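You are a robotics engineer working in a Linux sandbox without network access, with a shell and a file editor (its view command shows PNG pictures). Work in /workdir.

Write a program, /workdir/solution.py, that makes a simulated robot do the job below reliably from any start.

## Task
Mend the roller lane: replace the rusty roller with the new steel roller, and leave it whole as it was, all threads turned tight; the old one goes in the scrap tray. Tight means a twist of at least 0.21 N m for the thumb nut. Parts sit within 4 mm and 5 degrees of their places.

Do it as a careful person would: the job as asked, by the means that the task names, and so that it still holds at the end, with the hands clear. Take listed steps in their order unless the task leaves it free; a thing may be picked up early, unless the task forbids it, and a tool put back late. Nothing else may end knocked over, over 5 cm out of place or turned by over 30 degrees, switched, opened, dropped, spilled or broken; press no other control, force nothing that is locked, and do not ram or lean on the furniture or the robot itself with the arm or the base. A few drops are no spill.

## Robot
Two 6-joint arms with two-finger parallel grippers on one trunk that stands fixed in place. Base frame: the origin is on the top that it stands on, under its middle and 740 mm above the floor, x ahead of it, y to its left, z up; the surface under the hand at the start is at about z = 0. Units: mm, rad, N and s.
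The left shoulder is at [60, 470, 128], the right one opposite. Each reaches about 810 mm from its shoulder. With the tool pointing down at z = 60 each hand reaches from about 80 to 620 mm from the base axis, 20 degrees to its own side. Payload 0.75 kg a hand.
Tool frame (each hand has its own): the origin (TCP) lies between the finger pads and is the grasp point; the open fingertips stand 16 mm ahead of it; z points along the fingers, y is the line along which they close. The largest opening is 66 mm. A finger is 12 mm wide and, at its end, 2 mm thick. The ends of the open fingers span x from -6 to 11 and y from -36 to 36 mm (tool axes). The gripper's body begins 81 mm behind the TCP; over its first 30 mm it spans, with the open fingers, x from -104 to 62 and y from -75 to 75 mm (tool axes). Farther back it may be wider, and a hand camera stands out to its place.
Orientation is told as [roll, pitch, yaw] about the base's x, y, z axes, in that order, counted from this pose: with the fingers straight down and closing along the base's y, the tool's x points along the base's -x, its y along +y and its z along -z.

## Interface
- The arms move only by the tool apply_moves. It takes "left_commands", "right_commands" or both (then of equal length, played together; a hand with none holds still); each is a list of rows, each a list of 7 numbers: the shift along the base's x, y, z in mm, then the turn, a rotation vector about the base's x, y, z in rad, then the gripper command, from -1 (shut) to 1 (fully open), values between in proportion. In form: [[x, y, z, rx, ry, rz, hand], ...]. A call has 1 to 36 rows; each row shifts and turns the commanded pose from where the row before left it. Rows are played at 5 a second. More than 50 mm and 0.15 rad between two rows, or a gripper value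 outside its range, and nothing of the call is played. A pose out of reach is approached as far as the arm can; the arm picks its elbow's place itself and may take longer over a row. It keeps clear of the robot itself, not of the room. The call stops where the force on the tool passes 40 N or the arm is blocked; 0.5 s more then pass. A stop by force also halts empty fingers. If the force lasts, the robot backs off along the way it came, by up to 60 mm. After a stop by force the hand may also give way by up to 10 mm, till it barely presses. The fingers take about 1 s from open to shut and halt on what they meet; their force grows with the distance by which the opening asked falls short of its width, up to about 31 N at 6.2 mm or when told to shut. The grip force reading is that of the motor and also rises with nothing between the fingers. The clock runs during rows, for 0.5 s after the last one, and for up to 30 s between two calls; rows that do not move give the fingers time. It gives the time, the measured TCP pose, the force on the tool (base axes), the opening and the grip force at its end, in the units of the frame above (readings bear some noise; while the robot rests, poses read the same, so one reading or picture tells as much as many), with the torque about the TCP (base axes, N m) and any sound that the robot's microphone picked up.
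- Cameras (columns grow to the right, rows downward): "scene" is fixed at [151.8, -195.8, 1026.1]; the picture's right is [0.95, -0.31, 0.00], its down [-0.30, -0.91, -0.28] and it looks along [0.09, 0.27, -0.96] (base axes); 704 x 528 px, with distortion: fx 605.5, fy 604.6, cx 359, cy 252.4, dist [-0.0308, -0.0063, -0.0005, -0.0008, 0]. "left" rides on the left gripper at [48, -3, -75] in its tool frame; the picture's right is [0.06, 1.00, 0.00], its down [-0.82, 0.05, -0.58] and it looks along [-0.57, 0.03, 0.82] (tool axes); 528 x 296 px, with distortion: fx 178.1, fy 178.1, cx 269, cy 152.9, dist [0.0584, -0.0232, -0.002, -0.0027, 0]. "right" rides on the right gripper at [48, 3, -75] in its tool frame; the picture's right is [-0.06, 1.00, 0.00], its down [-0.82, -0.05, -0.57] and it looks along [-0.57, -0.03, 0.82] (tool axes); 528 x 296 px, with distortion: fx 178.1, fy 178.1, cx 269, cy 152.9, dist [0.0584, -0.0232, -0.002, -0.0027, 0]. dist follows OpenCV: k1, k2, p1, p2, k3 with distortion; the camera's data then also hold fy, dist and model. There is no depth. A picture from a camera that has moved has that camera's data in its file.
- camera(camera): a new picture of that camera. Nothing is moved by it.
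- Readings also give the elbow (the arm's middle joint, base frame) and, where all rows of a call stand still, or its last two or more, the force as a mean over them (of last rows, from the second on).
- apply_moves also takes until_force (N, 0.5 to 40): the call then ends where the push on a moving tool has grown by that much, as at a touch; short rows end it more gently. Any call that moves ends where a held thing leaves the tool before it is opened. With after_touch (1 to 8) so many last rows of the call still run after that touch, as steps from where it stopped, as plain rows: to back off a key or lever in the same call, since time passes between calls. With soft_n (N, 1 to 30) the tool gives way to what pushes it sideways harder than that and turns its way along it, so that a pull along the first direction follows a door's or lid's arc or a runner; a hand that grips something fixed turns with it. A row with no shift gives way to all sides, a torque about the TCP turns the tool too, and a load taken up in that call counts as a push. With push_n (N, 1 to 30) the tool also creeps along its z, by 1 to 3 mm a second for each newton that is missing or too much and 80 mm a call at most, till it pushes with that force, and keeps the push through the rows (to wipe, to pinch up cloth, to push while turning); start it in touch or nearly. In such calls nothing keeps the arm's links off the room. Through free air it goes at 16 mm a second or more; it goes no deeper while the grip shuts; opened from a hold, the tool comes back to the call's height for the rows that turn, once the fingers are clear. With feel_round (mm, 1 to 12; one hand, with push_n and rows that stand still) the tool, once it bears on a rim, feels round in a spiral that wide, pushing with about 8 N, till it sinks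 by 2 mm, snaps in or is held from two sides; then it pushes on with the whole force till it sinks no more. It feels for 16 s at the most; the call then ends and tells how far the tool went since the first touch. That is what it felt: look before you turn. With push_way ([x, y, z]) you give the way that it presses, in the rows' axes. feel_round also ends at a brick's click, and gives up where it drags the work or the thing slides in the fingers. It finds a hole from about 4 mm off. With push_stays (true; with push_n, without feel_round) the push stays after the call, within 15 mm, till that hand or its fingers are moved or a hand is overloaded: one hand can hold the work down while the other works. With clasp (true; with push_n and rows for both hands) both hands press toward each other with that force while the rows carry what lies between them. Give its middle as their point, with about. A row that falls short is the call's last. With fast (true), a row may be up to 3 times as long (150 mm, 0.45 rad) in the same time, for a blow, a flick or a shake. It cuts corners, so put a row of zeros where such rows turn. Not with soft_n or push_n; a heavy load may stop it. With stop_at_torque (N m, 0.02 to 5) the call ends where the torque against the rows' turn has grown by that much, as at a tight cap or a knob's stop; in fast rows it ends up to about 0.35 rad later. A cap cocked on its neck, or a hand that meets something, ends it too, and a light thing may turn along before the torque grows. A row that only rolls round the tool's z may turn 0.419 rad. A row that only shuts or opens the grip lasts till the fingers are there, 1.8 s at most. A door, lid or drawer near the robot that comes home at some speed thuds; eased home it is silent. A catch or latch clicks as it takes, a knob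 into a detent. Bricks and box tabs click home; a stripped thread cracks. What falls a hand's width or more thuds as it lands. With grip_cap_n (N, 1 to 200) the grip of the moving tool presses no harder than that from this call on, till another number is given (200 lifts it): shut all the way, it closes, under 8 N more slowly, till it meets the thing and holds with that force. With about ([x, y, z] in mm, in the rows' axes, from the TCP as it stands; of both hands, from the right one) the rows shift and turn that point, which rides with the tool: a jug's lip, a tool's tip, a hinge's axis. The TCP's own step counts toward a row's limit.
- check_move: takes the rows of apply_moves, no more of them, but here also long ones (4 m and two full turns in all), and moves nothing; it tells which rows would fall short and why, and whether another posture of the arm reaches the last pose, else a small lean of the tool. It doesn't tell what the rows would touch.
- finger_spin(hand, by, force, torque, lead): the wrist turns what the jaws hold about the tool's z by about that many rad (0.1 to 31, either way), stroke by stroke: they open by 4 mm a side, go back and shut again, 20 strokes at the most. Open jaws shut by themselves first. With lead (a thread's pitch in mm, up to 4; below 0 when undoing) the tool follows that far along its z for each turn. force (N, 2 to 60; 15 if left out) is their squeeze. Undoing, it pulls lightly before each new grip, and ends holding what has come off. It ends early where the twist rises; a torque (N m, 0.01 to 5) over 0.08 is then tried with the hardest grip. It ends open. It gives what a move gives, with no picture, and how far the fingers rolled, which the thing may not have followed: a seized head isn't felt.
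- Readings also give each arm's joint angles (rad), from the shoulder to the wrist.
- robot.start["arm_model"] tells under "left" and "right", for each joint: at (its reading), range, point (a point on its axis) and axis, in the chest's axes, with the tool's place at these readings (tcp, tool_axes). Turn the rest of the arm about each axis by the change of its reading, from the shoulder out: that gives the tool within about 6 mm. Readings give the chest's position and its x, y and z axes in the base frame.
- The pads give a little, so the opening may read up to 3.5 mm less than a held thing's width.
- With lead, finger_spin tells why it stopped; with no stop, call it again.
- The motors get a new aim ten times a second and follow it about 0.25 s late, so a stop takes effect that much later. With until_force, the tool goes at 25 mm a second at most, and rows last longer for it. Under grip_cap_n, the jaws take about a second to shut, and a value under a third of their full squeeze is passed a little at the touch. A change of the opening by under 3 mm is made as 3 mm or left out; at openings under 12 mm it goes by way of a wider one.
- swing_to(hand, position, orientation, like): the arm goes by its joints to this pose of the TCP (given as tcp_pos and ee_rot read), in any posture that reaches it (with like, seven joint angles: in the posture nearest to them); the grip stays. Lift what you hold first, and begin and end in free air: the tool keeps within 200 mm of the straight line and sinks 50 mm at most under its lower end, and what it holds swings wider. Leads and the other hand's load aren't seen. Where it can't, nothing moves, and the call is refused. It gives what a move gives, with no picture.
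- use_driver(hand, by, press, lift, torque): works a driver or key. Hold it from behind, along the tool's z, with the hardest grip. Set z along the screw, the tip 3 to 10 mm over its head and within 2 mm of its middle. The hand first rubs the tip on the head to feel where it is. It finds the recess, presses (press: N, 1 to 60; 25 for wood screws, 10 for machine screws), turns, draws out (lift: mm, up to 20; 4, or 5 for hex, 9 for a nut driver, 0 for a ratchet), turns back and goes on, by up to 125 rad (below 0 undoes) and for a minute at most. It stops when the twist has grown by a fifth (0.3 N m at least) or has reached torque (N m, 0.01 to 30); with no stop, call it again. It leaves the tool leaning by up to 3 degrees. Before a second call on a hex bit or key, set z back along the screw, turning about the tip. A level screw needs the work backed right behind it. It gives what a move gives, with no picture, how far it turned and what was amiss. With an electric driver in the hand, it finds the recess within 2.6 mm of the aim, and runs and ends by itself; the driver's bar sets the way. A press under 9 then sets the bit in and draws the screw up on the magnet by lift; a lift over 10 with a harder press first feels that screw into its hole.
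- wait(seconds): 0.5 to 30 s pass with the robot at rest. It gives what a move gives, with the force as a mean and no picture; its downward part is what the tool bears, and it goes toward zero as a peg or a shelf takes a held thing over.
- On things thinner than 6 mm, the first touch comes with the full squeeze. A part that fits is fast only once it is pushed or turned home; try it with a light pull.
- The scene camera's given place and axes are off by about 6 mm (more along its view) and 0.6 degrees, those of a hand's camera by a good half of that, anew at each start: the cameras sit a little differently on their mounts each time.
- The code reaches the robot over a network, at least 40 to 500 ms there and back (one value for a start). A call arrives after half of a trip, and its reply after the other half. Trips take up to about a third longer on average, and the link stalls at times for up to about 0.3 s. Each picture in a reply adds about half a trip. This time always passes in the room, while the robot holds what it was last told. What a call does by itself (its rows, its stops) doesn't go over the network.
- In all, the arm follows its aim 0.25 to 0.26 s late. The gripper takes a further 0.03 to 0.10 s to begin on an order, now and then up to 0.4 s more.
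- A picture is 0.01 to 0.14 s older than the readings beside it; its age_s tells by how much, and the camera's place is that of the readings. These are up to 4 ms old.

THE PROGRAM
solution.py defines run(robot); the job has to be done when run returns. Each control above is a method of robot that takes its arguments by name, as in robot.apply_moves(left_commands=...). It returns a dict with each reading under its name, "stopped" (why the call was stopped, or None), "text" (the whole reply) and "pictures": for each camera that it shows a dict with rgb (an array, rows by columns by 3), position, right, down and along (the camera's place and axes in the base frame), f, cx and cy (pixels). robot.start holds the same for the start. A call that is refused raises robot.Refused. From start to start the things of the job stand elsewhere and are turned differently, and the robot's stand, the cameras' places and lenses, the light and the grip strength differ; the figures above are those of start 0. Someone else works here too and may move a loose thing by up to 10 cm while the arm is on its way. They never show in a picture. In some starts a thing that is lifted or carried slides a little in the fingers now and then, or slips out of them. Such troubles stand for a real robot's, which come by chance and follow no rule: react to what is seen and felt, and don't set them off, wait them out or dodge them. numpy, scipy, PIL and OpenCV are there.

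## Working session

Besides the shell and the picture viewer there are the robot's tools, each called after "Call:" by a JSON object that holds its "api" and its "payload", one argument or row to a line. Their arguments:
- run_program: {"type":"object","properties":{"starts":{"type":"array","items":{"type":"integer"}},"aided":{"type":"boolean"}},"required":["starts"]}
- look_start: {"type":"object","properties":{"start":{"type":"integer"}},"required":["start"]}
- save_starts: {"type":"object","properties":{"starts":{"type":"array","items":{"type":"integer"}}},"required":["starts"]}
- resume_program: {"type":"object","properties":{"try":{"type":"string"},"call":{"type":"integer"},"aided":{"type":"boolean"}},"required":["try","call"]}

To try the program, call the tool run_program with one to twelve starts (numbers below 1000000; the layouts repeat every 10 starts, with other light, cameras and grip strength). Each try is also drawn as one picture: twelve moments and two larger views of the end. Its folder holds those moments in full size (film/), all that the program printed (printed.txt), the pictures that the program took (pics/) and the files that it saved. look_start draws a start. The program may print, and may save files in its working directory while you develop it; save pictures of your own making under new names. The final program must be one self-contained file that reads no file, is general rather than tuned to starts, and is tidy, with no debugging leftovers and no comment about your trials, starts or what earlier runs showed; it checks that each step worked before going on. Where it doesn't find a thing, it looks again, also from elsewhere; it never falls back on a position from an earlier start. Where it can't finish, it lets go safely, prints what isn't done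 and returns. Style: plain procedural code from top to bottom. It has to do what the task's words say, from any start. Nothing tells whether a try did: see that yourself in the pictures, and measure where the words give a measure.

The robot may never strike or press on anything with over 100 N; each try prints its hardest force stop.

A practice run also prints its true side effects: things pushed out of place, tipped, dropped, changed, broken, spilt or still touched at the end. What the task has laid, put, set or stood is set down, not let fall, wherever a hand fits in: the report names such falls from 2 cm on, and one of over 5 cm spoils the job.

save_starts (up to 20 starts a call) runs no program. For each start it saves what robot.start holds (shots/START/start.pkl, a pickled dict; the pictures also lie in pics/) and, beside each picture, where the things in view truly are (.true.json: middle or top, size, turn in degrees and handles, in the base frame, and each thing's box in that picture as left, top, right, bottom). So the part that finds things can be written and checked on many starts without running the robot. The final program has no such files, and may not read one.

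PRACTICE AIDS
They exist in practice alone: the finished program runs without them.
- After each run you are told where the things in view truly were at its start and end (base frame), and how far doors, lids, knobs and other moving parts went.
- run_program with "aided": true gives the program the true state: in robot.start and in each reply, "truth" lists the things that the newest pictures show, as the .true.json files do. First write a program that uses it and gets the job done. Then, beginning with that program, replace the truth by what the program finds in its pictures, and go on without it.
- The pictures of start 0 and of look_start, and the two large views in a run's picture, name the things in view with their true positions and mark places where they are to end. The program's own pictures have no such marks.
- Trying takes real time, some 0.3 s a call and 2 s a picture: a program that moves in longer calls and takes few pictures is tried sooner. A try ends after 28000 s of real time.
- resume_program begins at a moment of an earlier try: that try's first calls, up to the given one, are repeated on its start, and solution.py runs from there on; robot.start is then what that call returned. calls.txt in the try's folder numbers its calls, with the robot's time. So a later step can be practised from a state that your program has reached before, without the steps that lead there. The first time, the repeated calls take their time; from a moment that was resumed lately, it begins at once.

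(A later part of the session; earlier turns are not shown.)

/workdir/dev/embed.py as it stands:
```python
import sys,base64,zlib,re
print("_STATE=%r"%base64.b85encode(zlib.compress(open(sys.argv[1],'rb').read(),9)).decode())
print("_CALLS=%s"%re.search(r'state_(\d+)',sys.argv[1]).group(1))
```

```bash
cd /workdir; sed -n '/before 4/,$p' runs/046_start181/log.txt | grep -v "locate lane\|settle" | cut -c1-250 | head -75
```

```text
CHECKPOINT 627 before 4 near guide rail t 889.4 cpu 37
lay_aside near guide rail [c627]
  take left near guide rail [c627]
    pick_up left near guide rail [c627]
      approach left near guide rail [c627]
      grip 0 F=[0.2, -1.7, 5.6] T=[0.22, -0.21, 0.11] o=17.8 g=33.2
      lift left near guide rail [c637]
        v106 hold ok 0.99/153 [ 0.3  0.   0.2 -0.1  0.1  0. ]
  put_on_bench left [c640]
    set_down left [480. 580.  13. -60.] [c640]
      SOUND heard: thud
      DROP near guide rail [487.6, 575.1, 147.2] opening 0.0
    TROUBLE set_down the near guide rail slipped out of the fingers
  TROUBLE put_on_bench the near guide rail slipped out of the fingers
TROUBLE lay_aside the near guide rail slipped out of the fingers
grip 12.0 F=[4.5, 1.0, 2.0] T=[-0.06, 0.11, 0.03] o=12.0 g=0.0
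CHECKPOINT 643 put_right near guide rail t 916.1 cpu 37
put_right near guide rail [c643]
  find_fallen near guide rail [c643]
    find_again left lane [c644]
      inspect left lane [c644]
        v107 search lane [ 291.8  260.3    0.  -109.3] 0.57 was [ 288.8  263.3    0.  -111.3] 0.6s
       -> True
    views_round [479.  577.9 137.  -60.1] [c647]
    match 5 [460. 565.   4.   0.   0. -59.] 0.81
    views_round [460.4 565.3   4.3 -59.3] [c657]
    match 9 [462. 565.   5.   0.  -0. -60.] 0.88
    v116 recognise True lie 1 [456. 561.   9.   0.  -0. -60.] TRUE None
      shares {0: 0.53, 1: 0.9}
  pick_up_fallen left near guide rail [0. 0. 0. 0.] [c665]
    v117 recognise True lie 1 [456. 561.  10.  -0.  -0. -60.] TRUE None
      shares {0: 0.35, 1: 0.85}
    v118 recognise True lie 1 [455. 561.  10.   0.  -0. -60.] TRUE None
      shares {0: 0.41, 1: 0.92}
    lower 27.1(-0.0,-0.5):2 24.2(0.2,-1.2):5 22.3(0.7,-1.3):5 20.5(1.1,-1.0):4 16.7(1.3,-1.1):3 13.5(1.5,-1.2):4 11.6(1.4,-1.3):3 9.6(1.6,-1.0):3 7.4(0.8,-1.4):4 4.6(1.0,-1.3):4 2.9(1.5,-1.1):4 0.2(1.7,-0.7):4
    grip 0 F=[0.3, -0.1, 3.8] T=[0.06, -0.05, 0.03] o=25.5 g=33.0
    lift left near guide rail 150.0 [c685]
      v119 hold ok 0.76/74 [ 1.7 -0.  -1.2  0.1 -0.   0.4]
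  CHECKPOINT 689 turn_over t 991.6 cpu 44
  turn_over left [c689]
    open_bench left near guide rail [c689]
     -> [490.4 561.5   9.  120. ]
    set_down left [ 490.4  561.5    9.  -150. ] [c689]
      v120 hold ok 0.98/127 [ 2.   0.1 -1.   0.2 -0.1  0.4]
      lower 45.1(-3.4,-0.1):1 43.6(-2.8,0.1):2 40.7(-3.5,0.1):2 39.2(-3.2,0.1):5 37.6(-2.8,0.5):6 35.3(-2.0,1.3):8 32.2(-1.6,1.9):7 31.2(-0.9,1.9):10 31.1(-0.5,2.2):12
    TROUBLE set_down something is in the way of the near guide rail
  TROUBLE turn_over something is in the way of the near guide rail
TROUBLE put_right something is in the way of the near guide rail
CHECKPOINT 702 put_right near guide rail t 1009.2 cpu 44
put_right near guide rail [c702]
  CHECKPOINT 702 turn_over t 1009.2 cpu 44
  turn_over left [c702]
    open_bench left near guide rail [c702]
     -> [470.8 627.7   9.  -51. ]
    set_down left [470.8 627.7   9.   39. ] [c702]
      v121 hold ok 0.79/95 [ 2.   0.  -1.5  0.2  6.4  0.1]
      lower 46.8(-2.4,-2.8):-5 45.7(-1.5,-2.9):2 44.3(-1.2,-3.3):4 40.9(-2.2,-3.5):3 39.4(-1.8,-3.8):5 37.7(-1.8,-3.9):6 34.1(-1.6,-3.6):5 32.9(-1.1,-2.9):8 32.6(0.2,-2.7):11
    TROUBLE set_down something is in the way of the near guide rail
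  TROUBLE turn_over something is in the way of the near guide rail
TROUBLE put_right something is in the way of the near guide rail
CHECKPOINT 716 put_right near guide rail t 1025.1 cpu 45
put_right near guide rail [c716]
  CHECKPOINT 716 turn_over t 1025.1 cpu 45
  turn_over left [c716]
    open_bench left near guide rail [c716]
     -> [371.8 650.    9.  -60. ]
    set_down left [371.8 650.    9.   30. ] [c716]
      v122 hold ok 0.81/85 [ 1.9 -0.  -1.7  0.2 11.7  0.2]
      lower 42.9(-2.5,-1.3):3 41.7(-2.6,-1.4):3 37.4(-2.7,-1.5):2 34.9(-3.1,-1.6):3 31.5(-2.6,-1.5):2 29.1(-2.9,-1.6):2 26.2(-2.8,-1.6):3 24.2(-2.6,-2.0):7 21.8(-2.7,-2.0):6 21.1(-2.0,-1.4):11
    TROUBLE set_down something is in the way of the near guide rail
  TROUBLE turn_over something is in the way of the near guide rail
TROUBLE put_right something is in the way of the near guide rail
CHECKPOINT 731 put_right near guide rail t 1042.5 cpu 46
put_right near guide rail [c731]
  CHECKPOINT 731 turn_over t 1042.5 cpu 46
```

```bash
cd /workdir; ls; ls dev src; cat dev/final.sh; cat dev/mk.sh; wc -l src/*
```

```text
__pycache__
dev
pics
runs
shots
solution.py
src
src_019
src_025
src_031
src_033
src_034
src_040
src_043
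src_045
start0
dev:
audit.py
audit2.py
audit3.py
base0.py
cross.py
cross2.py
devtail.py
drops.py
e1.py
e10.py
e11.py
e2.py
e3.py
e4.py
e5.py
e6.py
e7.py
e8.py
e9.py
ed.py
embed.py
empty.py
expo.py
final.sh
inv.py
inv2.py
inv3.py
k1.py
lg.sh
mk.sh
mounts.pkl
ov.py
rec.pkl
rec.py
rec2.py
refit.py
replay.py
show.py
spots.py
src_015
src_old
t.py
t1.py
t2.py
t3.py
t4.py
t5.py
t6.py
t7.py
v.py
x1.py
x10.py
x11.py
x12.py
x13.py
x14.py
x15.py
x16.py
x17.py
x18.py
x19.py
x2.py
x20.py
x21.py
x22.py
x3.py
x4.py
x5.py
x6.py
x7.py
x8.py
x9.py
z.png
z.py
z_src.png
z_src_031.png

src:
a_geom.py
b_model.py
c_vision.py
d_fingers.py
e_arm.py
f_bench.py
g_parts.py
h_nut.py
i_fallen.py
y_run.py
#!/bin/bash
cd /workdir; cat src/[a-y]*.py > solution.py; python3 -m py_compile solution.py; wc -l solution.py; md5sum solution.py
#!/bin/bash
# mk.sh runfile [state.pkl]
cd /workdir; (cat src/[a-y]*.py dev/devtail.py; [ -n "$2" ] && python3 dev/embed.py $2; cat $1) > solution.py; python3 -m py_compile solution.py
   73 src/a_geom.py
  120 src/b_model.py
  295 src/c_vision.py
   63 src/d_fingers.py
  349 src/e_arm.py
  383 src/f_bench.py
  213 src/g_parts.py
  103 src/h_nut.py
  305 src/i_fallen.py
  145 src/y_run.py
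 2049 total
```

```bash
cd /workdir; cat src/i_fallen.py
```

```text
# ---------------------------------------------------------------- finding a part that has fallen

RANDOM = np.random.default_rng(0)
ALOFT = 210.0
LEVEL = 8.0
LEVELS = np.arange(4.0, 150, LEVEL)
SPACE = np.vstack([np.dstack([GRID, np.full(GRID.shape[:2], z)]) for z in LEVELS])


def traces(room, view, stuff):
    """For each cell above the bench: 1 if the picture shows this material there and no known thing accounts for it,
    -1 if it shows another, 0 if it does not tell."""
    eye = inv(view["T"])
    pixels = np.dstack(np.meshgrid(*(np.arange(0, size, 2) for size in view["free"].shape[::-1])))
    things = [(thing["body"], eye @ thing["at"]) for thing in lying_about(room)]
    depth, material = cast(things, rays(view, pixels).reshape(-1, 3))
    known = cv2.dilate(np.float32(material == stuff).reshape(pixels.shape[:2]), np.ones((3, 3)))
    seen = apply(eye, SPACE)
    places = project(view, seen)
    colour = cv2.morphologyEx(view["maps"][stuff][::2, ::2], cv2.MORPH_CLOSE, np.ones((9, 9) if stuff == RED else (1, 1)))
    sign = sample(np.minimum(2 * colour - 1, 1 - known), places / 2)
    hidden = seen[..., 2] > sample(np.float32(np.minimum(depth, 1e4)).reshape(known.shape), places / 2)
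    tells = usable(view, places) & (seen[..., 2] > 0.3 * norm(seen, axis=2)) & ~hidden
    return (sign * tells).reshape(len(LEVELS), *GRID.shape[:2]) * ~covered([room["tray"]] * (stuff == RED), 25)


def best_match(votes, part, last):
    """The pose at which a part best fills the cells that the pictures' traces agree on, and its score."""
    volume = sum(votes) / (sum(np.abs(vote) for vote in votes) + 1)
    length, width, _ = part["shapes"][0]["body"]["solids"][0][2]
    inner = np.c_[np.linspace(4 - length, length - 4, 17), np.resize([-0.4 * width, 0.4 * width], 17)]
    beside = [inner[::2] * [1, 0] + [0, side * (width + 16)] for side in (-1, 1)]
    outer = np.vstack(beside + [[-length - 16, 0], [length + 16, 0]] * 2)

    def values(lines, offsets):
        x, y, z, yaw, slope = lines.T[:, :, None]
        level = x + 1j * y + (offsets[:, 0] * np.cos(slope) + 1j * offsets[:, 1]) * np.exp(1j * yaw)
        z = z - offsets[:, 0] * np.sin(slope)
        level = (level - complex(*GRID[0, 0])) / CELL
        cells = [np.maximum(z - LEVELS[0], 0) / LEVEL, level.imag, level.real]
        return np.where(z > 3, map_coordinates(volume, cells, order=1), -1)

    seeds = RANDOM.choice(SPACE.reshape(-1, 3)[volume.ravel() >= min(0.4, volume.max())], 40000)
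    slopes = RANDOM.normal(0, 0.2, len(seeds)) * RANDOM.integers(2, size=len(seeds))
    lines = np.c_[seeds, yaw_of(last) + RANDOM.uniform(-0.5, 0.5, len(seeds)) * np.pi, slopes]
    for spread in np.geomspace(10, 1, 9):
        lines[:, 4] *= length > 2 * width
        scores = values(lines, inner).mean(1) - np.maximum(values(lines, outer), 0).mean(1)
        scores -= norm(lines[:, :2] - last[:2, 3], axis=1) / 2500 + 0.1 * np.abs(lines[:, 4])
        best = lines[np.argsort(-scores)[:400]]
        lines = np.repeat(best, 10, 0) + RANDOM.normal(size=(4000, 5)) * spread * [1, 1, 0.7, 0.7 / length, 0.5 / length]
    return flat(*best[0, :4]) @ pose(turn=(0, best[0, 4], 0)), scores.max()


def fit_fallen(room, views, part, body, at, spread):
    """Fits the whole pose of a part's body to the pictures in turn. Returns it, and the shares of its edges that are met."""
    cov, counts, lengthwise = np.diag(np.square(spread)), np.array([0, 20]), []
    for view in views:
        eye = inv(view["T"])
        others = [(thing["body"], eye @ thing["at"]) for thing in lying_about(room, part) if thing is not room["cradle"]]
        result = fit(view, body, eye @ at, eye @ at, cov + np.diag(LOCAL_ERROR ** 2), others)
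        if result["share"] > 0.3:
            at, cov = view["T"] @ result["T"], result["cov"]
        counts += result["count"], result["expected"]
        lengthwise.append(result["lengthwise"])
    return at, counts[0] / counts[1], np.mean(lengthwise)


def lies_flat(room, part, at):
    """Whether a long part is low and level, with nothing near by that it could lean on."""
    touching = covered([dict(part, at=levelled(at))], 8) & covered(lying_about(room, part), 0)
    return part["half"][0] > 50 and at[2, 3] < 22 and abs(at[2, 0]) < 0.04 and not touching.any()


def recognise(room, views, part, guesses, scales):
    """Gives a part that of the guessed shapes and poses which fits the pictures best. Returns whether it fits well."""
    rolling = 1e-4 if part["kind"] == "roller" else 0.25
    fits = []
    for each, at in guesses:
        spread = np.array([10, 6, 8, rolling, 0.06, 0.04] if part["half"][0] > 50 else [6, 6, 8, 0.2, 0.2, 0.3])
        if lies_flat(room, part, at):
            at, spread[2:5] = flat(*at[:2, 3], each["half"][2], yaw_of(at)), [2, 0.01, 0.01]
        for scale in scales:
            at, share, lengthwise = fit_fallen(room, views, part, each["body"], at, scale * spread)
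        off_bench = ramp(abs(at[2, 3] - each["half"][2]), 1.5, 6)
        fits.append((share + 0.5 * lengthwise - 0.3 * (1 - at[2, 2]) - 0.15 * off_bench, share, each, at))
    _, share, each, at = max(fits, key=lambda entry: entry[0])
    if share < min(part["share"], 0.36):
        return False
    part.update(each, at=at)
    return True


def ways_to_lie(part, at):
    """Each of a part's shapes, at the turns about a pose that the traces leave open."""
    for each in part["shapes"]:
        if each["kind"] != "bar":
            yield each, at
        elif each["half"][0] > 50:
            yield from ((each, at @ pose(turn=(roll_angle, 0, 0))) for roll_angle in (0, 0.6))
        else:
            yield from ((each, at @ flat(0, 0, 0, yaw)) for yaw in np.arange(0, 360, 40) * DEG)


def go_aloft(arm):
    """Raises a hand over anything that may have come to stick up."""
    rise(arm)
    T = where(arm)
    out = T[:2, 3] - arm["shoulder"]
    if T[2, 3] < ALOFT - 15:
        line(arm, flat(*(arm["shoulder"] + out * min(1, 495 / norm(out))), ALOFT, yaw_of(T @ POINT_DOWN)) @ POINT_DOWN)


def views_round(room, at):
    """Pictures of a place from several sides."""
    arm, views = nearest_arm(room, at), []
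    rest(room, other_arm(room, arm))
    go_aloft(arm)
    set_grip(arm, FULL_OPENING)
    depth = depth_in(tall_things(room), CELL)
    for vantage in vantages(room, arm, at):
        if views and on_map(depth, vantage[:3, 3]) > 30:
            break
        travel(room, arm, vantage)
        views.append(take_view(room, arm))
        locate(arm, views[-1], room["lane"], (0.5, 0, 0.002))
    return views


def find_fallen(room, part):
    """Looks for a lost part round where it was last, then all over the bench, and makes sure of it from close by."""
    last, lane = part["at"], room["lane"]
    for arm in room["arms"]:
        go_aloft(arm)
    find_again(room, room["worker"], lane)
    votes = [traces(room, view, part["stuff"]) for view in views_round(room, last)]
    for overview in overviews(room):
        votes.append(traces(room, overview, part["stuff"]))
        guess, score = best_match(votes, part, last)
        if score > 0.25:
            views = views_round(room, guess)
            votes += [traces(room, view, part["stuff"]) for view in views]
            guess, score = best_match(votes, part, last)
            if score > 0.3 and recognise(room, views, part, ways_to_lie(part, guess), (1, 0.5)):
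                break
    else:
        raise Trouble(f"the {part['name']} cannot be found")
    part.update(lost=False, fallen=not scrapped(room, part), spot=None)
    off = inv(lane["at"] @ part["home"]) @ part["at"]
    height = np.clip(off[2, 3], 0, THREAD * (part["kind"] == "nut"))
    askew = part["half"][0] * norm(off[1:3, 0]) * (part["kind"] != "nut")
    if part["lie"] == 0 and norm(off[:3, 3] - [0, 0, height]) + askew < 6:
        part.update(place=raised(part["home"], height), fallen=False)
        rebuild(room)


# ---------------------------------------------------------------- picking up a part that has fallen

def crowding(room, part, tool, tall):
    """How deep the open fingers and the gripper's body would be in other things at this pose of the tool."""
    outline = [[x, y, -81] for x in np.linspace(-104, 62, 9) for y in np.linspace(-75, 75, 9)]
    for side in (-1, 1):
        a, b, c, d = finger_corners(part["width"] + part["gap"] + 4, side)
        outline += [tip + share * (back - tip) for tip, back in ((b, a), (c, d), (c, a)) for share in np.linspace(0, 2.5, 8)]
    points = apply(tool, np.array(outline) + [0, 0, 2])
    depth = 0.5 * on_map(tall, points).max()
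    for thing in lying_about(room, part):
        local = apply(inv(thing["at"]), points)
        depth += np.maximum(top_view(thing["body"], local[:, :2])[1] - local[:, 2], 0).sum()
    return depth


def choose_hold(room, part):
    """The arm and the shift of the usual hold, along a part or round it, that leave the fingers most room.

    The tool leans where it cannot reach the part upright.
    """
    if part["kind"] == "nut":
        shifts = [flat(0, 0, 0, yaw) for yaw in np.arange(-90, 90, 30) * DEG]
    else:
        shifts = [flat(x, 0, 0) for x in np.unique(np.linspace(-0.3, 0.3, 9) * part["half"][0] * (part["half"][0] > 50))]
    tall, choices = depth_in(tall_things(room), CELL), []
    for arm, shift, lean in product(room["arms"], shifts, (0, 10, -10, 20, -20)):
        shift = shift @ pose(turn=(0, lean * DEG, 0))
        trial = dict(part, hold=shift @ part["shapes"][part["lie"]]["hold"])
        twist = twist_for(arm, trial, part["at"])
        if twist is not None:
            cost = crowding(room, part, tool_pose(arm, trial, part["at"], twist), tall) + 0.3 * abs(shift[0, 3]) + abs(lean)
            choices.append((cost + 50 * (arm is not room["worker"]) + RANDOM.uniform(0, 4), arm, shift))
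    if not choices:
        lose(room, part, "lies out of reach")
    return min(choices, key=lambda choice: choice[0])[1:]


def pick_up_fallen(room, arm, part, shift):
    """Picks up a part that may lie aslant, feeling the way down. shift moves the usual hold.

    The close pictures may tell anew on which face it lies, unless the tool leans far.
    """
    rest(room, other_arm(room, arm))
    go_aloft(arm)
    part["hold"] = shift @ part["shapes"][part["lie"]]["hold"]
    twist, views = reach(arm, part, part["at"]), []
    alike = [each for each in part["shapes"] if each["kind"] == part["kind"]]
    alike = alike if shift[2, 2] > 0.9 else [part["shapes"][part["lie"]]]

    def above(height):
        return tool_pose(arm, part, part["at"], twist) @ pose((0, 0, -height))

    travel(room, arm, backed(above(0), max(CRUISE, above(80)[2, 3])))
    for height in (70, 35):
        set_grip(arm, part["width"] + part["gap"])
        line(arm, above(height), 12)
        views.append(take_view(room, arm))
        if not recognise(room, views, part, [(each, part["at"]) for each in alike], (0.4,)):
            lose(room, part, "cannot be seen from close by")
        part["hold"] = shift @ part["hold"]
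    set_grip(arm, part["width"] + part["gap"])
    settle(arm, above(30))
    if lower(arm, above(0), aslant=True) > 5:
        lose(room, part, "leaves the fingers no room")
    grip(room, arm, part)
    lift(room, arm, part, max(CRUISE, where(arm)[2, 3] + 90))


def check_way_up(room, arm):
    """Tells which way up a nut is in the fingers: a hub on top hides the red rim on the side away from the camera."""
    nut, view = arm["held"], take_view(room, arm)
    across = arm["in_hand"][:3, 3] + [[(-x, y, -8) for x in np.arange(0, 20, 0.5)] for y in (-2, 0, 2)]
    rim = 20 * sample(view["maps"][RED], project(view, apply(inv(arm["mount"]), across))).mean()
    nut.update(nut["shapes"][0 if rim > 3 else 2], hold=nut["hold"])


def open_bench(room, arm, part):
    """The pose at which a part and a hand that leans along its x have most room, and the wrist stays off the trunk.

    Its y points more or less to or from the shoulder.
    """
    tall = tall_things(room)
    free = room["bare"] & ~covered(lying_about(room), 0) & ~tall
    space, high = depth_in(free, CELL) - depth_in(~free, CELL), depth_in(covered([room["lane"]], 60) | tall, CELL)
    leaning = np.linspace([-110, 0, 0], [90 if part["lean"] else 0, 0, 0], 11)
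    under_hand = np.vstack([leaning + [0, y, 0] for y in np.linspace(-50, 50, 6)])
    under_part = np.linspace([0, -1, 0], [0, 1, 0], 41) * part["half"][0]

    def roominess(at):
        own, hand = on_map(space, apply(at, under_part)), np.minimum(on_map(space, apply(at, under_hand)), 40)
        return 4 * min(own.min(), 25) + 2 * hand.min() + hand.mean() - on_map(high, apply(at, 1.7 * leaning)).max()

    spots = [facing(arm, bearing * DEG, radius, part["half"][2]) @ POINT_DOWN @ flat(0, 0, 0, (side + skew) * DEG)
             for bearing, side, skew in product(range(-90, 110, 3), (-90, 90), (0, -18, 18, -35, 35))
             for radius in range(320, 480 - 2 * abs(skew), 20)]
    return max((at for at in spots if norm(apply(at, 2.4 * leaning)[:, :2], axis=1).min() > 150), key=roominess)


def turn_over(room, arm):
    """Sets the held part down on open bench, takes it anew, and tips it onto its next face.

    The gripper's body keeps the rail from being tipped past its balance, so the leaving finger pushes it over.
    """
    part = arm["held"]
    lie, spot = part["lie"], open_bench(room, arm, part)
    set_down(room, arm, spot @ flat(0, 0, 0, np.pi / 2 * (part["half"][0] > 50)))
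    heading = yaw_of(inv(part["at"] @ reach(arm, part, part["at"])) @ spot) * (part["kind"] == "nut")
    pick_up_fallen(room, arm, part, flat(0, 0, 0, heading) @ pose(turn=(0, part["lean"], 0)))
    if part["lie"] != lie:
        return
    quarters = np.round(yaw_of(inv(spot) @ where(arm) @ arm["in_hand"]) / (np.pi / 2))
    at = spot @ pose(turn=(0, -part["tip"], 0)) @ flat(0, 0, 0, quarters * np.pi / 2)
    goal = raised(at, -apply(at, part["body"]["points"])[:, 2].min()) @ inv(arm["in_hand"])
    line(arm, raised(goal, 90), 12)
    line(arm, raised(goal, 20), 8)
    lower(arm, raised(goal, -8), 2.0)
    down = where(arm)
    let_go(arm, 3.2)
    part["lost"], away = True, -down[:2, 2] / norm(down[:2, 2])
    line(arm, nudged(down, np.r_[18 * away, -2, 0, 0, 0]), 2.5, free=False)
    line(arm, nudged(down, np.r_[48 * away, 12, 0, 0, 0]), 5)
    line(arm, raised(where(arm), 70), 12)
    line(arm, flat(*where(arm)[:2, 3], CRUISE, yaw_of(spot) + np.pi / 2 * quarters * (part["half"][0] > 50)) @ POINT_DOWN)


def put_right(room, part):
    """Finds a part that is lost, and lays one that has fallen upright on the bench."""
    for _ in range(8):
        if part["lost"]:
            find_fallen(room, part)
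        if not part["fallen"]:
            return
        arm = next((arm for arm in room["arms"] if arm["held"]), None)
        if arm is None:
            arm, shift = choose_hold(room, part)
            pick_up_fallen(room, arm, part, shift)
            line(arm, tool_pose(arm, part, levelled(where(arm) @ arm["in_hand"]), np.eye(4)))
            if part["kind"] == "nut" and shift[2, 2] > 0.99:
                check_way_up(room, arm)
        if part["lie"] > 0:
            turn_over(room, arm)
        else:
            put_on_bench(room, arm, [arm])
            part["fallen"] = False
    raise Trouble(f"the {part['name']} cannot be laid upright")
```

```bash
cd /workdir; cat src/g_parts.py src/y_run.py
```

```text
# ---------------------------------------------------------------- handling parts

def tool_pose(arm, part, at, twist):
    """The tool's pose when it holds a part that is at this pose, with the hold it has or is to take."""
    return at @ twist @ (inv(arm["in_hand"]) if arm["held"] is part else part["hold"] @ POINT_DOWN)


def twist_for(arm, part, at, reserve=0.0):
    """How to turn the grip about a part's axes of symmetry so that the arm reaches it, and so much farther. Or None.

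    With a toppled bar the wrist stays near its middle, as it has to turn far to tip that over.
    """
    out = at[:2, 3] - arm["shoulder"]
    yaws = [np.arctan2(out[1], out[0]) - yaw_of(at)] if part["kind"] == "nut" else [0.0, np.pi]
    wrist_limit = 1.9 if part["lie"] and part["half"][0] > 50 else 2.7
    for lean in np.array([0, 6, -6, 12, -12] if part["kind"] == "roller" else [0]) * DEG:
        for yaw in yaws:
            twist = flat(0, 0, 0, yaw) @ pose(turn=(lean, 0, 0))
            T = flat(*(reserve * out / norm(out)), 0) @ tool_pose(arm, part, at, twist)
            postures = [posture(arm, T), posture(arm, backed(T, CRUISE + 10))]
            if all(q is not None and abs(q[5]) < wrist_limit for q in postures):
                return twist
    return None


def reach(arm, part, at):
    twist = twist_for(arm, part, at)
    if twist is None:
        raise Trouble(f"the {part['name']}'s place is out of the {arm['hand']} arm's reach")
    return twist


def look(room, arm, thing):
    """Corrects the arm and the hold from a picture of a thing. Returns whether the thing is where it should be."""
    view = take_view(room, arm)
    if thing["place"] is not None or thing["kind"] == "lane":
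        return locate(arm, view, room["lane"], (0.5, 0, 0.002))
    return locate(arm, view, thing, (3, 0, 0.02))


def find_again(room, arm, thing):
    """Finds a thing that may not be where it was. A part that has strayed may lie anyhow, like one that has fallen."""
    thing = room["lane"] if thing["place"] is not None else thing
    before = thing["at"]
    seen = inspect(room, arm, thing)
    if thing["home"] is None:
        if not seen:
            hunt(room, thing, before[2, 3], yaw_of(before))
    elif not seen or norm(gap(thing["at"], before)[:2]) > 35:
        lose(room, thing, "is not where it was")


def approach(room, arm, part):
    """Brings the open fingers round a part, looking at it on the way."""
    if part["kind"] == "nut":
        rise(arm)
        learn_command(arm)
    for _ in range(4):
        twist = reach(arm, part, position(room, part))

        def above(height):
            return tool_pose(arm, part, position(room, part), twist) @ pose((0, 0, -height))

        travel(room, arm, backed(above(0), CRUISE))
        set_grip(arm, part["width"] + part["gap"])
        seen = look(room, arm, part)
        for height in (35, 0):
            if seen:
                line(arm, above(height), 12)
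                seen = look(room, arm, part)
                settle(arm, above(height))
        if seen:
            return
        find_again(room, arm, part)
    lose(room, part, "cannot be seen from close by")


def grip(room, arm, part):
    """Shuts the fingers on a part, checks its width, and notes how it sits in them."""
    if not -5 < set_grip(arm, 0) - part["width"] < 2.5:
        set_grip(arm, part["width"] + part["gap"])
        lose(room, part, "is not between the fingers")
    arm["in_hand"] = inv(where(arm)) @ position(room, part)
    arm["in_hand"][1, 3] = 0
    if part["kind"] != "bar":
        from_behind = part["kind"] == "roller" and arm["in_hand"][0, 0] > 0
        arm["in_hand"][:3, :3] = inv(flat(0, 0, 0, np.pi * from_behind) @ part["hold"] @ POINT_DOWN)[:3, :3]


def lift(room, arm, part, height=CRUISE):
    """Draws a gripped part up and out of wherever it sits."""
    part["at"], part["place"], arm["held"] = position(room, part), None, part
    if part is room["spare"] and norm(gap(part["at"], room["cradle"]["at"])[:3]) < 15:
        room["cradle"]["at"] = part["at"]
    rebuild(room)
    line(arm, where(arm) @ pose((0, 0, -12)), 4)
    line(arm, backed(where(arm), height), 7)
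    take_view(room, arm)


def pick_up(room, arm, part):
    approach(room, arm, part)
    grip(room, arm, part)
    lift(room, arm, part)


def let_go(arm, gap_wanted=None):
    """Opens the fingers round the part, which stays where it is."""
    part = arm["held"]
    ease(arm)
    part["at"], arm["held"] = levelled(where(arm) @ arm["in_hand"]), None
    set_grip(arm, part["width"] + (gap_wanted or part["gap"]))


def set_down(room, arm, at):
    """Sets the part down, by touch, on a level surface. A place that it cannot be brought to no longer counts as free."""
    part = arm["held"]
    twist = reach(arm, part, at)
    try:
        travel(room, arm, backed(tool_pose(arm, part, at, twist), CRUISE))
        take_view(room, arm)
        goal = tool_pose(arm, part, at, twist)
        line(arm, raised(goal, 30), 12)
        if lower(arm, raised(goal, -12), 3.0) > 12 + 9:
            raise Trouble(f"something is in the way of the {part['name']}")
    except Trouble:
        if arm["held"]:
            room["bare"] &= ~covered([dict(part, at=at)], 10)
        raise
    let_go(arm)
    part["at"][2, 3], part["hold"] = at[2, 3], part["shapes"][part["lie"]]["hold"]
    line(arm, where(arm) @ pose((0, 0, -35)), 7)
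    if not look(room, arm, part):
        find_again(room, arm, part)


def put_on_bench(room, arm, arms):
    """Sets the held part down on its spot, or on a new one for these arms if something has come too near that.

    Where the bench has no room between the arms, the old roller changes hands on the new one's empty cradle.
    """
    part = arm["held"]
    if part["spot"] is None or (covered([dict(part, at=part["spot"])], 15) & covered(lying_about(room), 0)).any():
        share_bench(room, [part], arms)
    spot, part["spot"] = part["spot"], None
    if spot is None and part is room["rusty"] and room["spare"]["place"] is not None:
        spot = room["cradle"]["at"]
    if spot is None:
        raise Trouble(f"there is no free place for the {part['name']}")
    set_down(room, arm, spot)


def seat(room, arm, depth):
    """Lowers the part into its home in the lane, till it is this far above it.

    One that will not go in, or has tipped in the fingers, is to be set down and taken anew, like one that has fallen.
    """
    part, lane = arm["held"], room["lane"]
    entry = (SIDE_TOP if part["kind"] == "roller" else STUD_TOP) - (part["home"][2, 3] - part["half"][2])
    for _ in range(4):
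        twist = reach(arm, part, lane["at"] @ part["home"])

        def above(height):
            return raised(tool_pose(arm, part, lane["at"] @ part["home"], twist), height)

        if norm(gap(above(0), where(arm))[:2]) > 12:
            travel(room, arm, backed(above(0), max(CRUISE, above(entry + 20)[2, 3])))
            if not look(room, arm, lane):
                find_again(room, arm, lane)
                continue
        line(arm, above(entry + 7), 8)
        look(room, arm, lane)
        settle(arm, above(entry + 3.5))
        trim(arm, above(0))
        lower(arm, above(entry - 4.5), 2.0, stiff_wrist=True)
        if work_down(arm, above(0), depth):
            return
        line(arm, above(entry + 10), 5, free=False)
        look(room, arm, lane)
        line(arm, above(entry + 20), 5)
        if abs(arm["in_hand"][2, 0]) > 0.2:
            break
    part["fallen"] = True
    raise Trouble(f"the {part['name']} does not go into its place")


def offset_seen(room, arm, part, play):
    """How far a part in the lane is from its place, in the lane's axes."""
    view, lane = take_view(room, arm), room["lane"]
    place, part["place"] = part["place"], None
    rebuild(room)
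    rest_of_lane, part["place"] = lane["body"], place
    rebuild(room)
    if locate(arm, view, lane, (0.5, 0, 0.002)):
        T = inv(view["T"]) @ lane["at"]
        spread = [play, play, 4, 0.01, 0.01, 0.01]
        result = fit(view, part["body"], T @ place, T @ pose(place[:3, 3]), spread, [(rest_of_lane, T)])
        if result["share"] > part["share"]:
            return result["x"][:3]
    lose(room, part, "does not show in its place")


def put_in_lane(room, arm):
    part = arm["held"]
    seat(room, arm, 0.0)
    let_go(arm)
    part["place"] = part["home"]
    rebuild(room)
    line(arm, where(arm) @ pose((0, 0, -40)), 7)
    if norm(offset_seen(room, arm, part, 2.0)) > 5.5:
        lose(room, part, "does not sit in its place")


# ---------------------------------------------------------------- the job

def can_take(room, arm, part):
    """Whether an arm reaches a part. Only the arm that has learnt the lane works on it."""
    return arm is room["worker"] if part["place"] is not None else twist_for(arm, part, part["at"]) is not None


def take(room, arm, part):
    """Gets a part into this arm's fingers. What it cannot reach, the other arm brings to the bench between them."""
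    other = other_arm(room, arm)
    if arm["held"] is part:
        return
    if other["held"] is not part and not can_take(room, arm, part):
        if part["place"] is None and not can_take(room, other, part):
            lose(room, part, "lies too far out")
        rest(room, arm)
        pick_up(room, other, part)
    if other["held"] is part:
        put_on_bench(room, other, [other, arm])
    rest(room, other)
    if part["kind"] == "nut" and part["place"] is not None:
        unscrew(room, arm, part)
        return
    if part["kind"] == "roller" and part["place"] is None:
        find_again(room, arm, part)
    pick_up(room, arm, part)


def lay_aside(room, part):
    arm = room["worker"]
    if part["place"] is not None:
        take(room, arm, part)
    if arm["held"]:
        put_on_bench(room, arm, [arm])


def scrap(room, roller):
    tray = room["tray"]
    arm = nearest_arm(room, tray["at"])
    if not scrapped(room, roller):
        take(room, arm, roller)
        find_again(room, arm, tray)
        set_down(room, arm, tray["at"] @ flat(0, 0, 2.5))
    find_again(room, arm, tray)
    if not scrapped(room, roller):
        lose(room, roller, "is not in the tray")


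def refit(room, part):
    take(room, room["worker"], part)
    put_in_lane(room, room["worker"])


def screw_on(room, nut):
    arm = room["worker"]
    if nut["place"] is None:
        take(room, arm, nut)
        start_nut(room, arm, nut)
    else:
        approach(room, arm, nut)
    screw_down(room, arm, nut)
    free_hand(arm)


def free_hand(arm):
    """Opens a hand that carries nothing a little, and raises it."""
    if not arm["held"] and reading(arm, "opening") < 34:
        set_grip(arm, float(reading(arm, "opening")) + 12)
    rise(arm)


def persist(room, step, part):
    """Does a step of the job, and after trouble takes it up again from how things then stand."""
    for attempt in range(7):
        try:
            if attempt:
                for arm in room["arms"]:
                    free_hand(arm)
            put_right(room, part)
            return step(room, part)
        except (Trouble, np.linalg.LinAlgError, room["robot"].Refused) as trouble:
            print(f"Trouble: {trouble}.")
    raise Trouble("it did not work in seven attempts")


def plan(room):
    """Gives the parts their spots on the bench, and lists the steps of the job."""
    worker, stacks, rusty, spare = room["worker"], room["stacks"], room["rusty"], room["spare"]
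    share_bench(room, [rusty], [worker, other_arm(room, worker)])
    aside = stacks[0] + stacks[1] + [rusty] * (rusty["spot"] is None)
    share_bench(room, aside, [worker])
    steps = [(lay_aside, part) for part in aside]
    steps += [(refit, spare), (scrap, rusty)] if aside[-1] is rusty else [(scrap, rusty), (refit, spare)]
    return steps + [(refit, bar) for stack in stacks for bar in stack[:0:-1]] + [(screw_on, stack[0]) for stack in stacks]


def stand_clear(room, arm):
    """Sets down what a hand still carries, on free bench or else straight below it, and takes the hand away."""
    for last_resort in (False, True):
        try:
            if arm["held"] and last_resort:
                lower(arm, raised(where(arm), -where(arm)[2, 3]), 3.0)
                let_go(arm)
            elif arm["held"]:
                put_on_bench(room, arm, [arm])
            free_hand(arm)
            return rest(room, arm)
        except (Trouble, room["robot"].Refused) as trouble:
            print(f"Trouble: {trouble}.")


def work_through(room, steps):
    """Does the steps in turn, and strikes them off. Once it is out of the lane, the old roller can wait till the end."""
    while steps:
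        step, part = steps[0]
        try:
            persist(room, step, part)
        except Trouble:
            if step is not scrap or part["place"] is not None or len(steps) == 1:
                raise
            for arm in room["arms"]:
                stand_clear(room, arm)
            steps.append((step, part))
        steps.pop(0)


def run(robot):
    room, steps = make_room(robot), None
    try:
        persist(room, survey, room["lane"])
        steps = plan(room)
        work_through(room, steps)
    except Exception as trouble:
        print(f"Giving up: {trouble}.")
    for arm in room["arms"]:
        stand_clear(room, arm)
    if steps is None:
        print("Nothing is done: the lane is as it was.")
    elif steps:
        left = [f"{step.__name__.replace('_', ' ')} the {part['name']}" for step, part in steps]
        print(f"Not done: {', '.join(left)}.")
    else:
        print("The lane is mended, and the rusty roller is in the scrap tray.")
```

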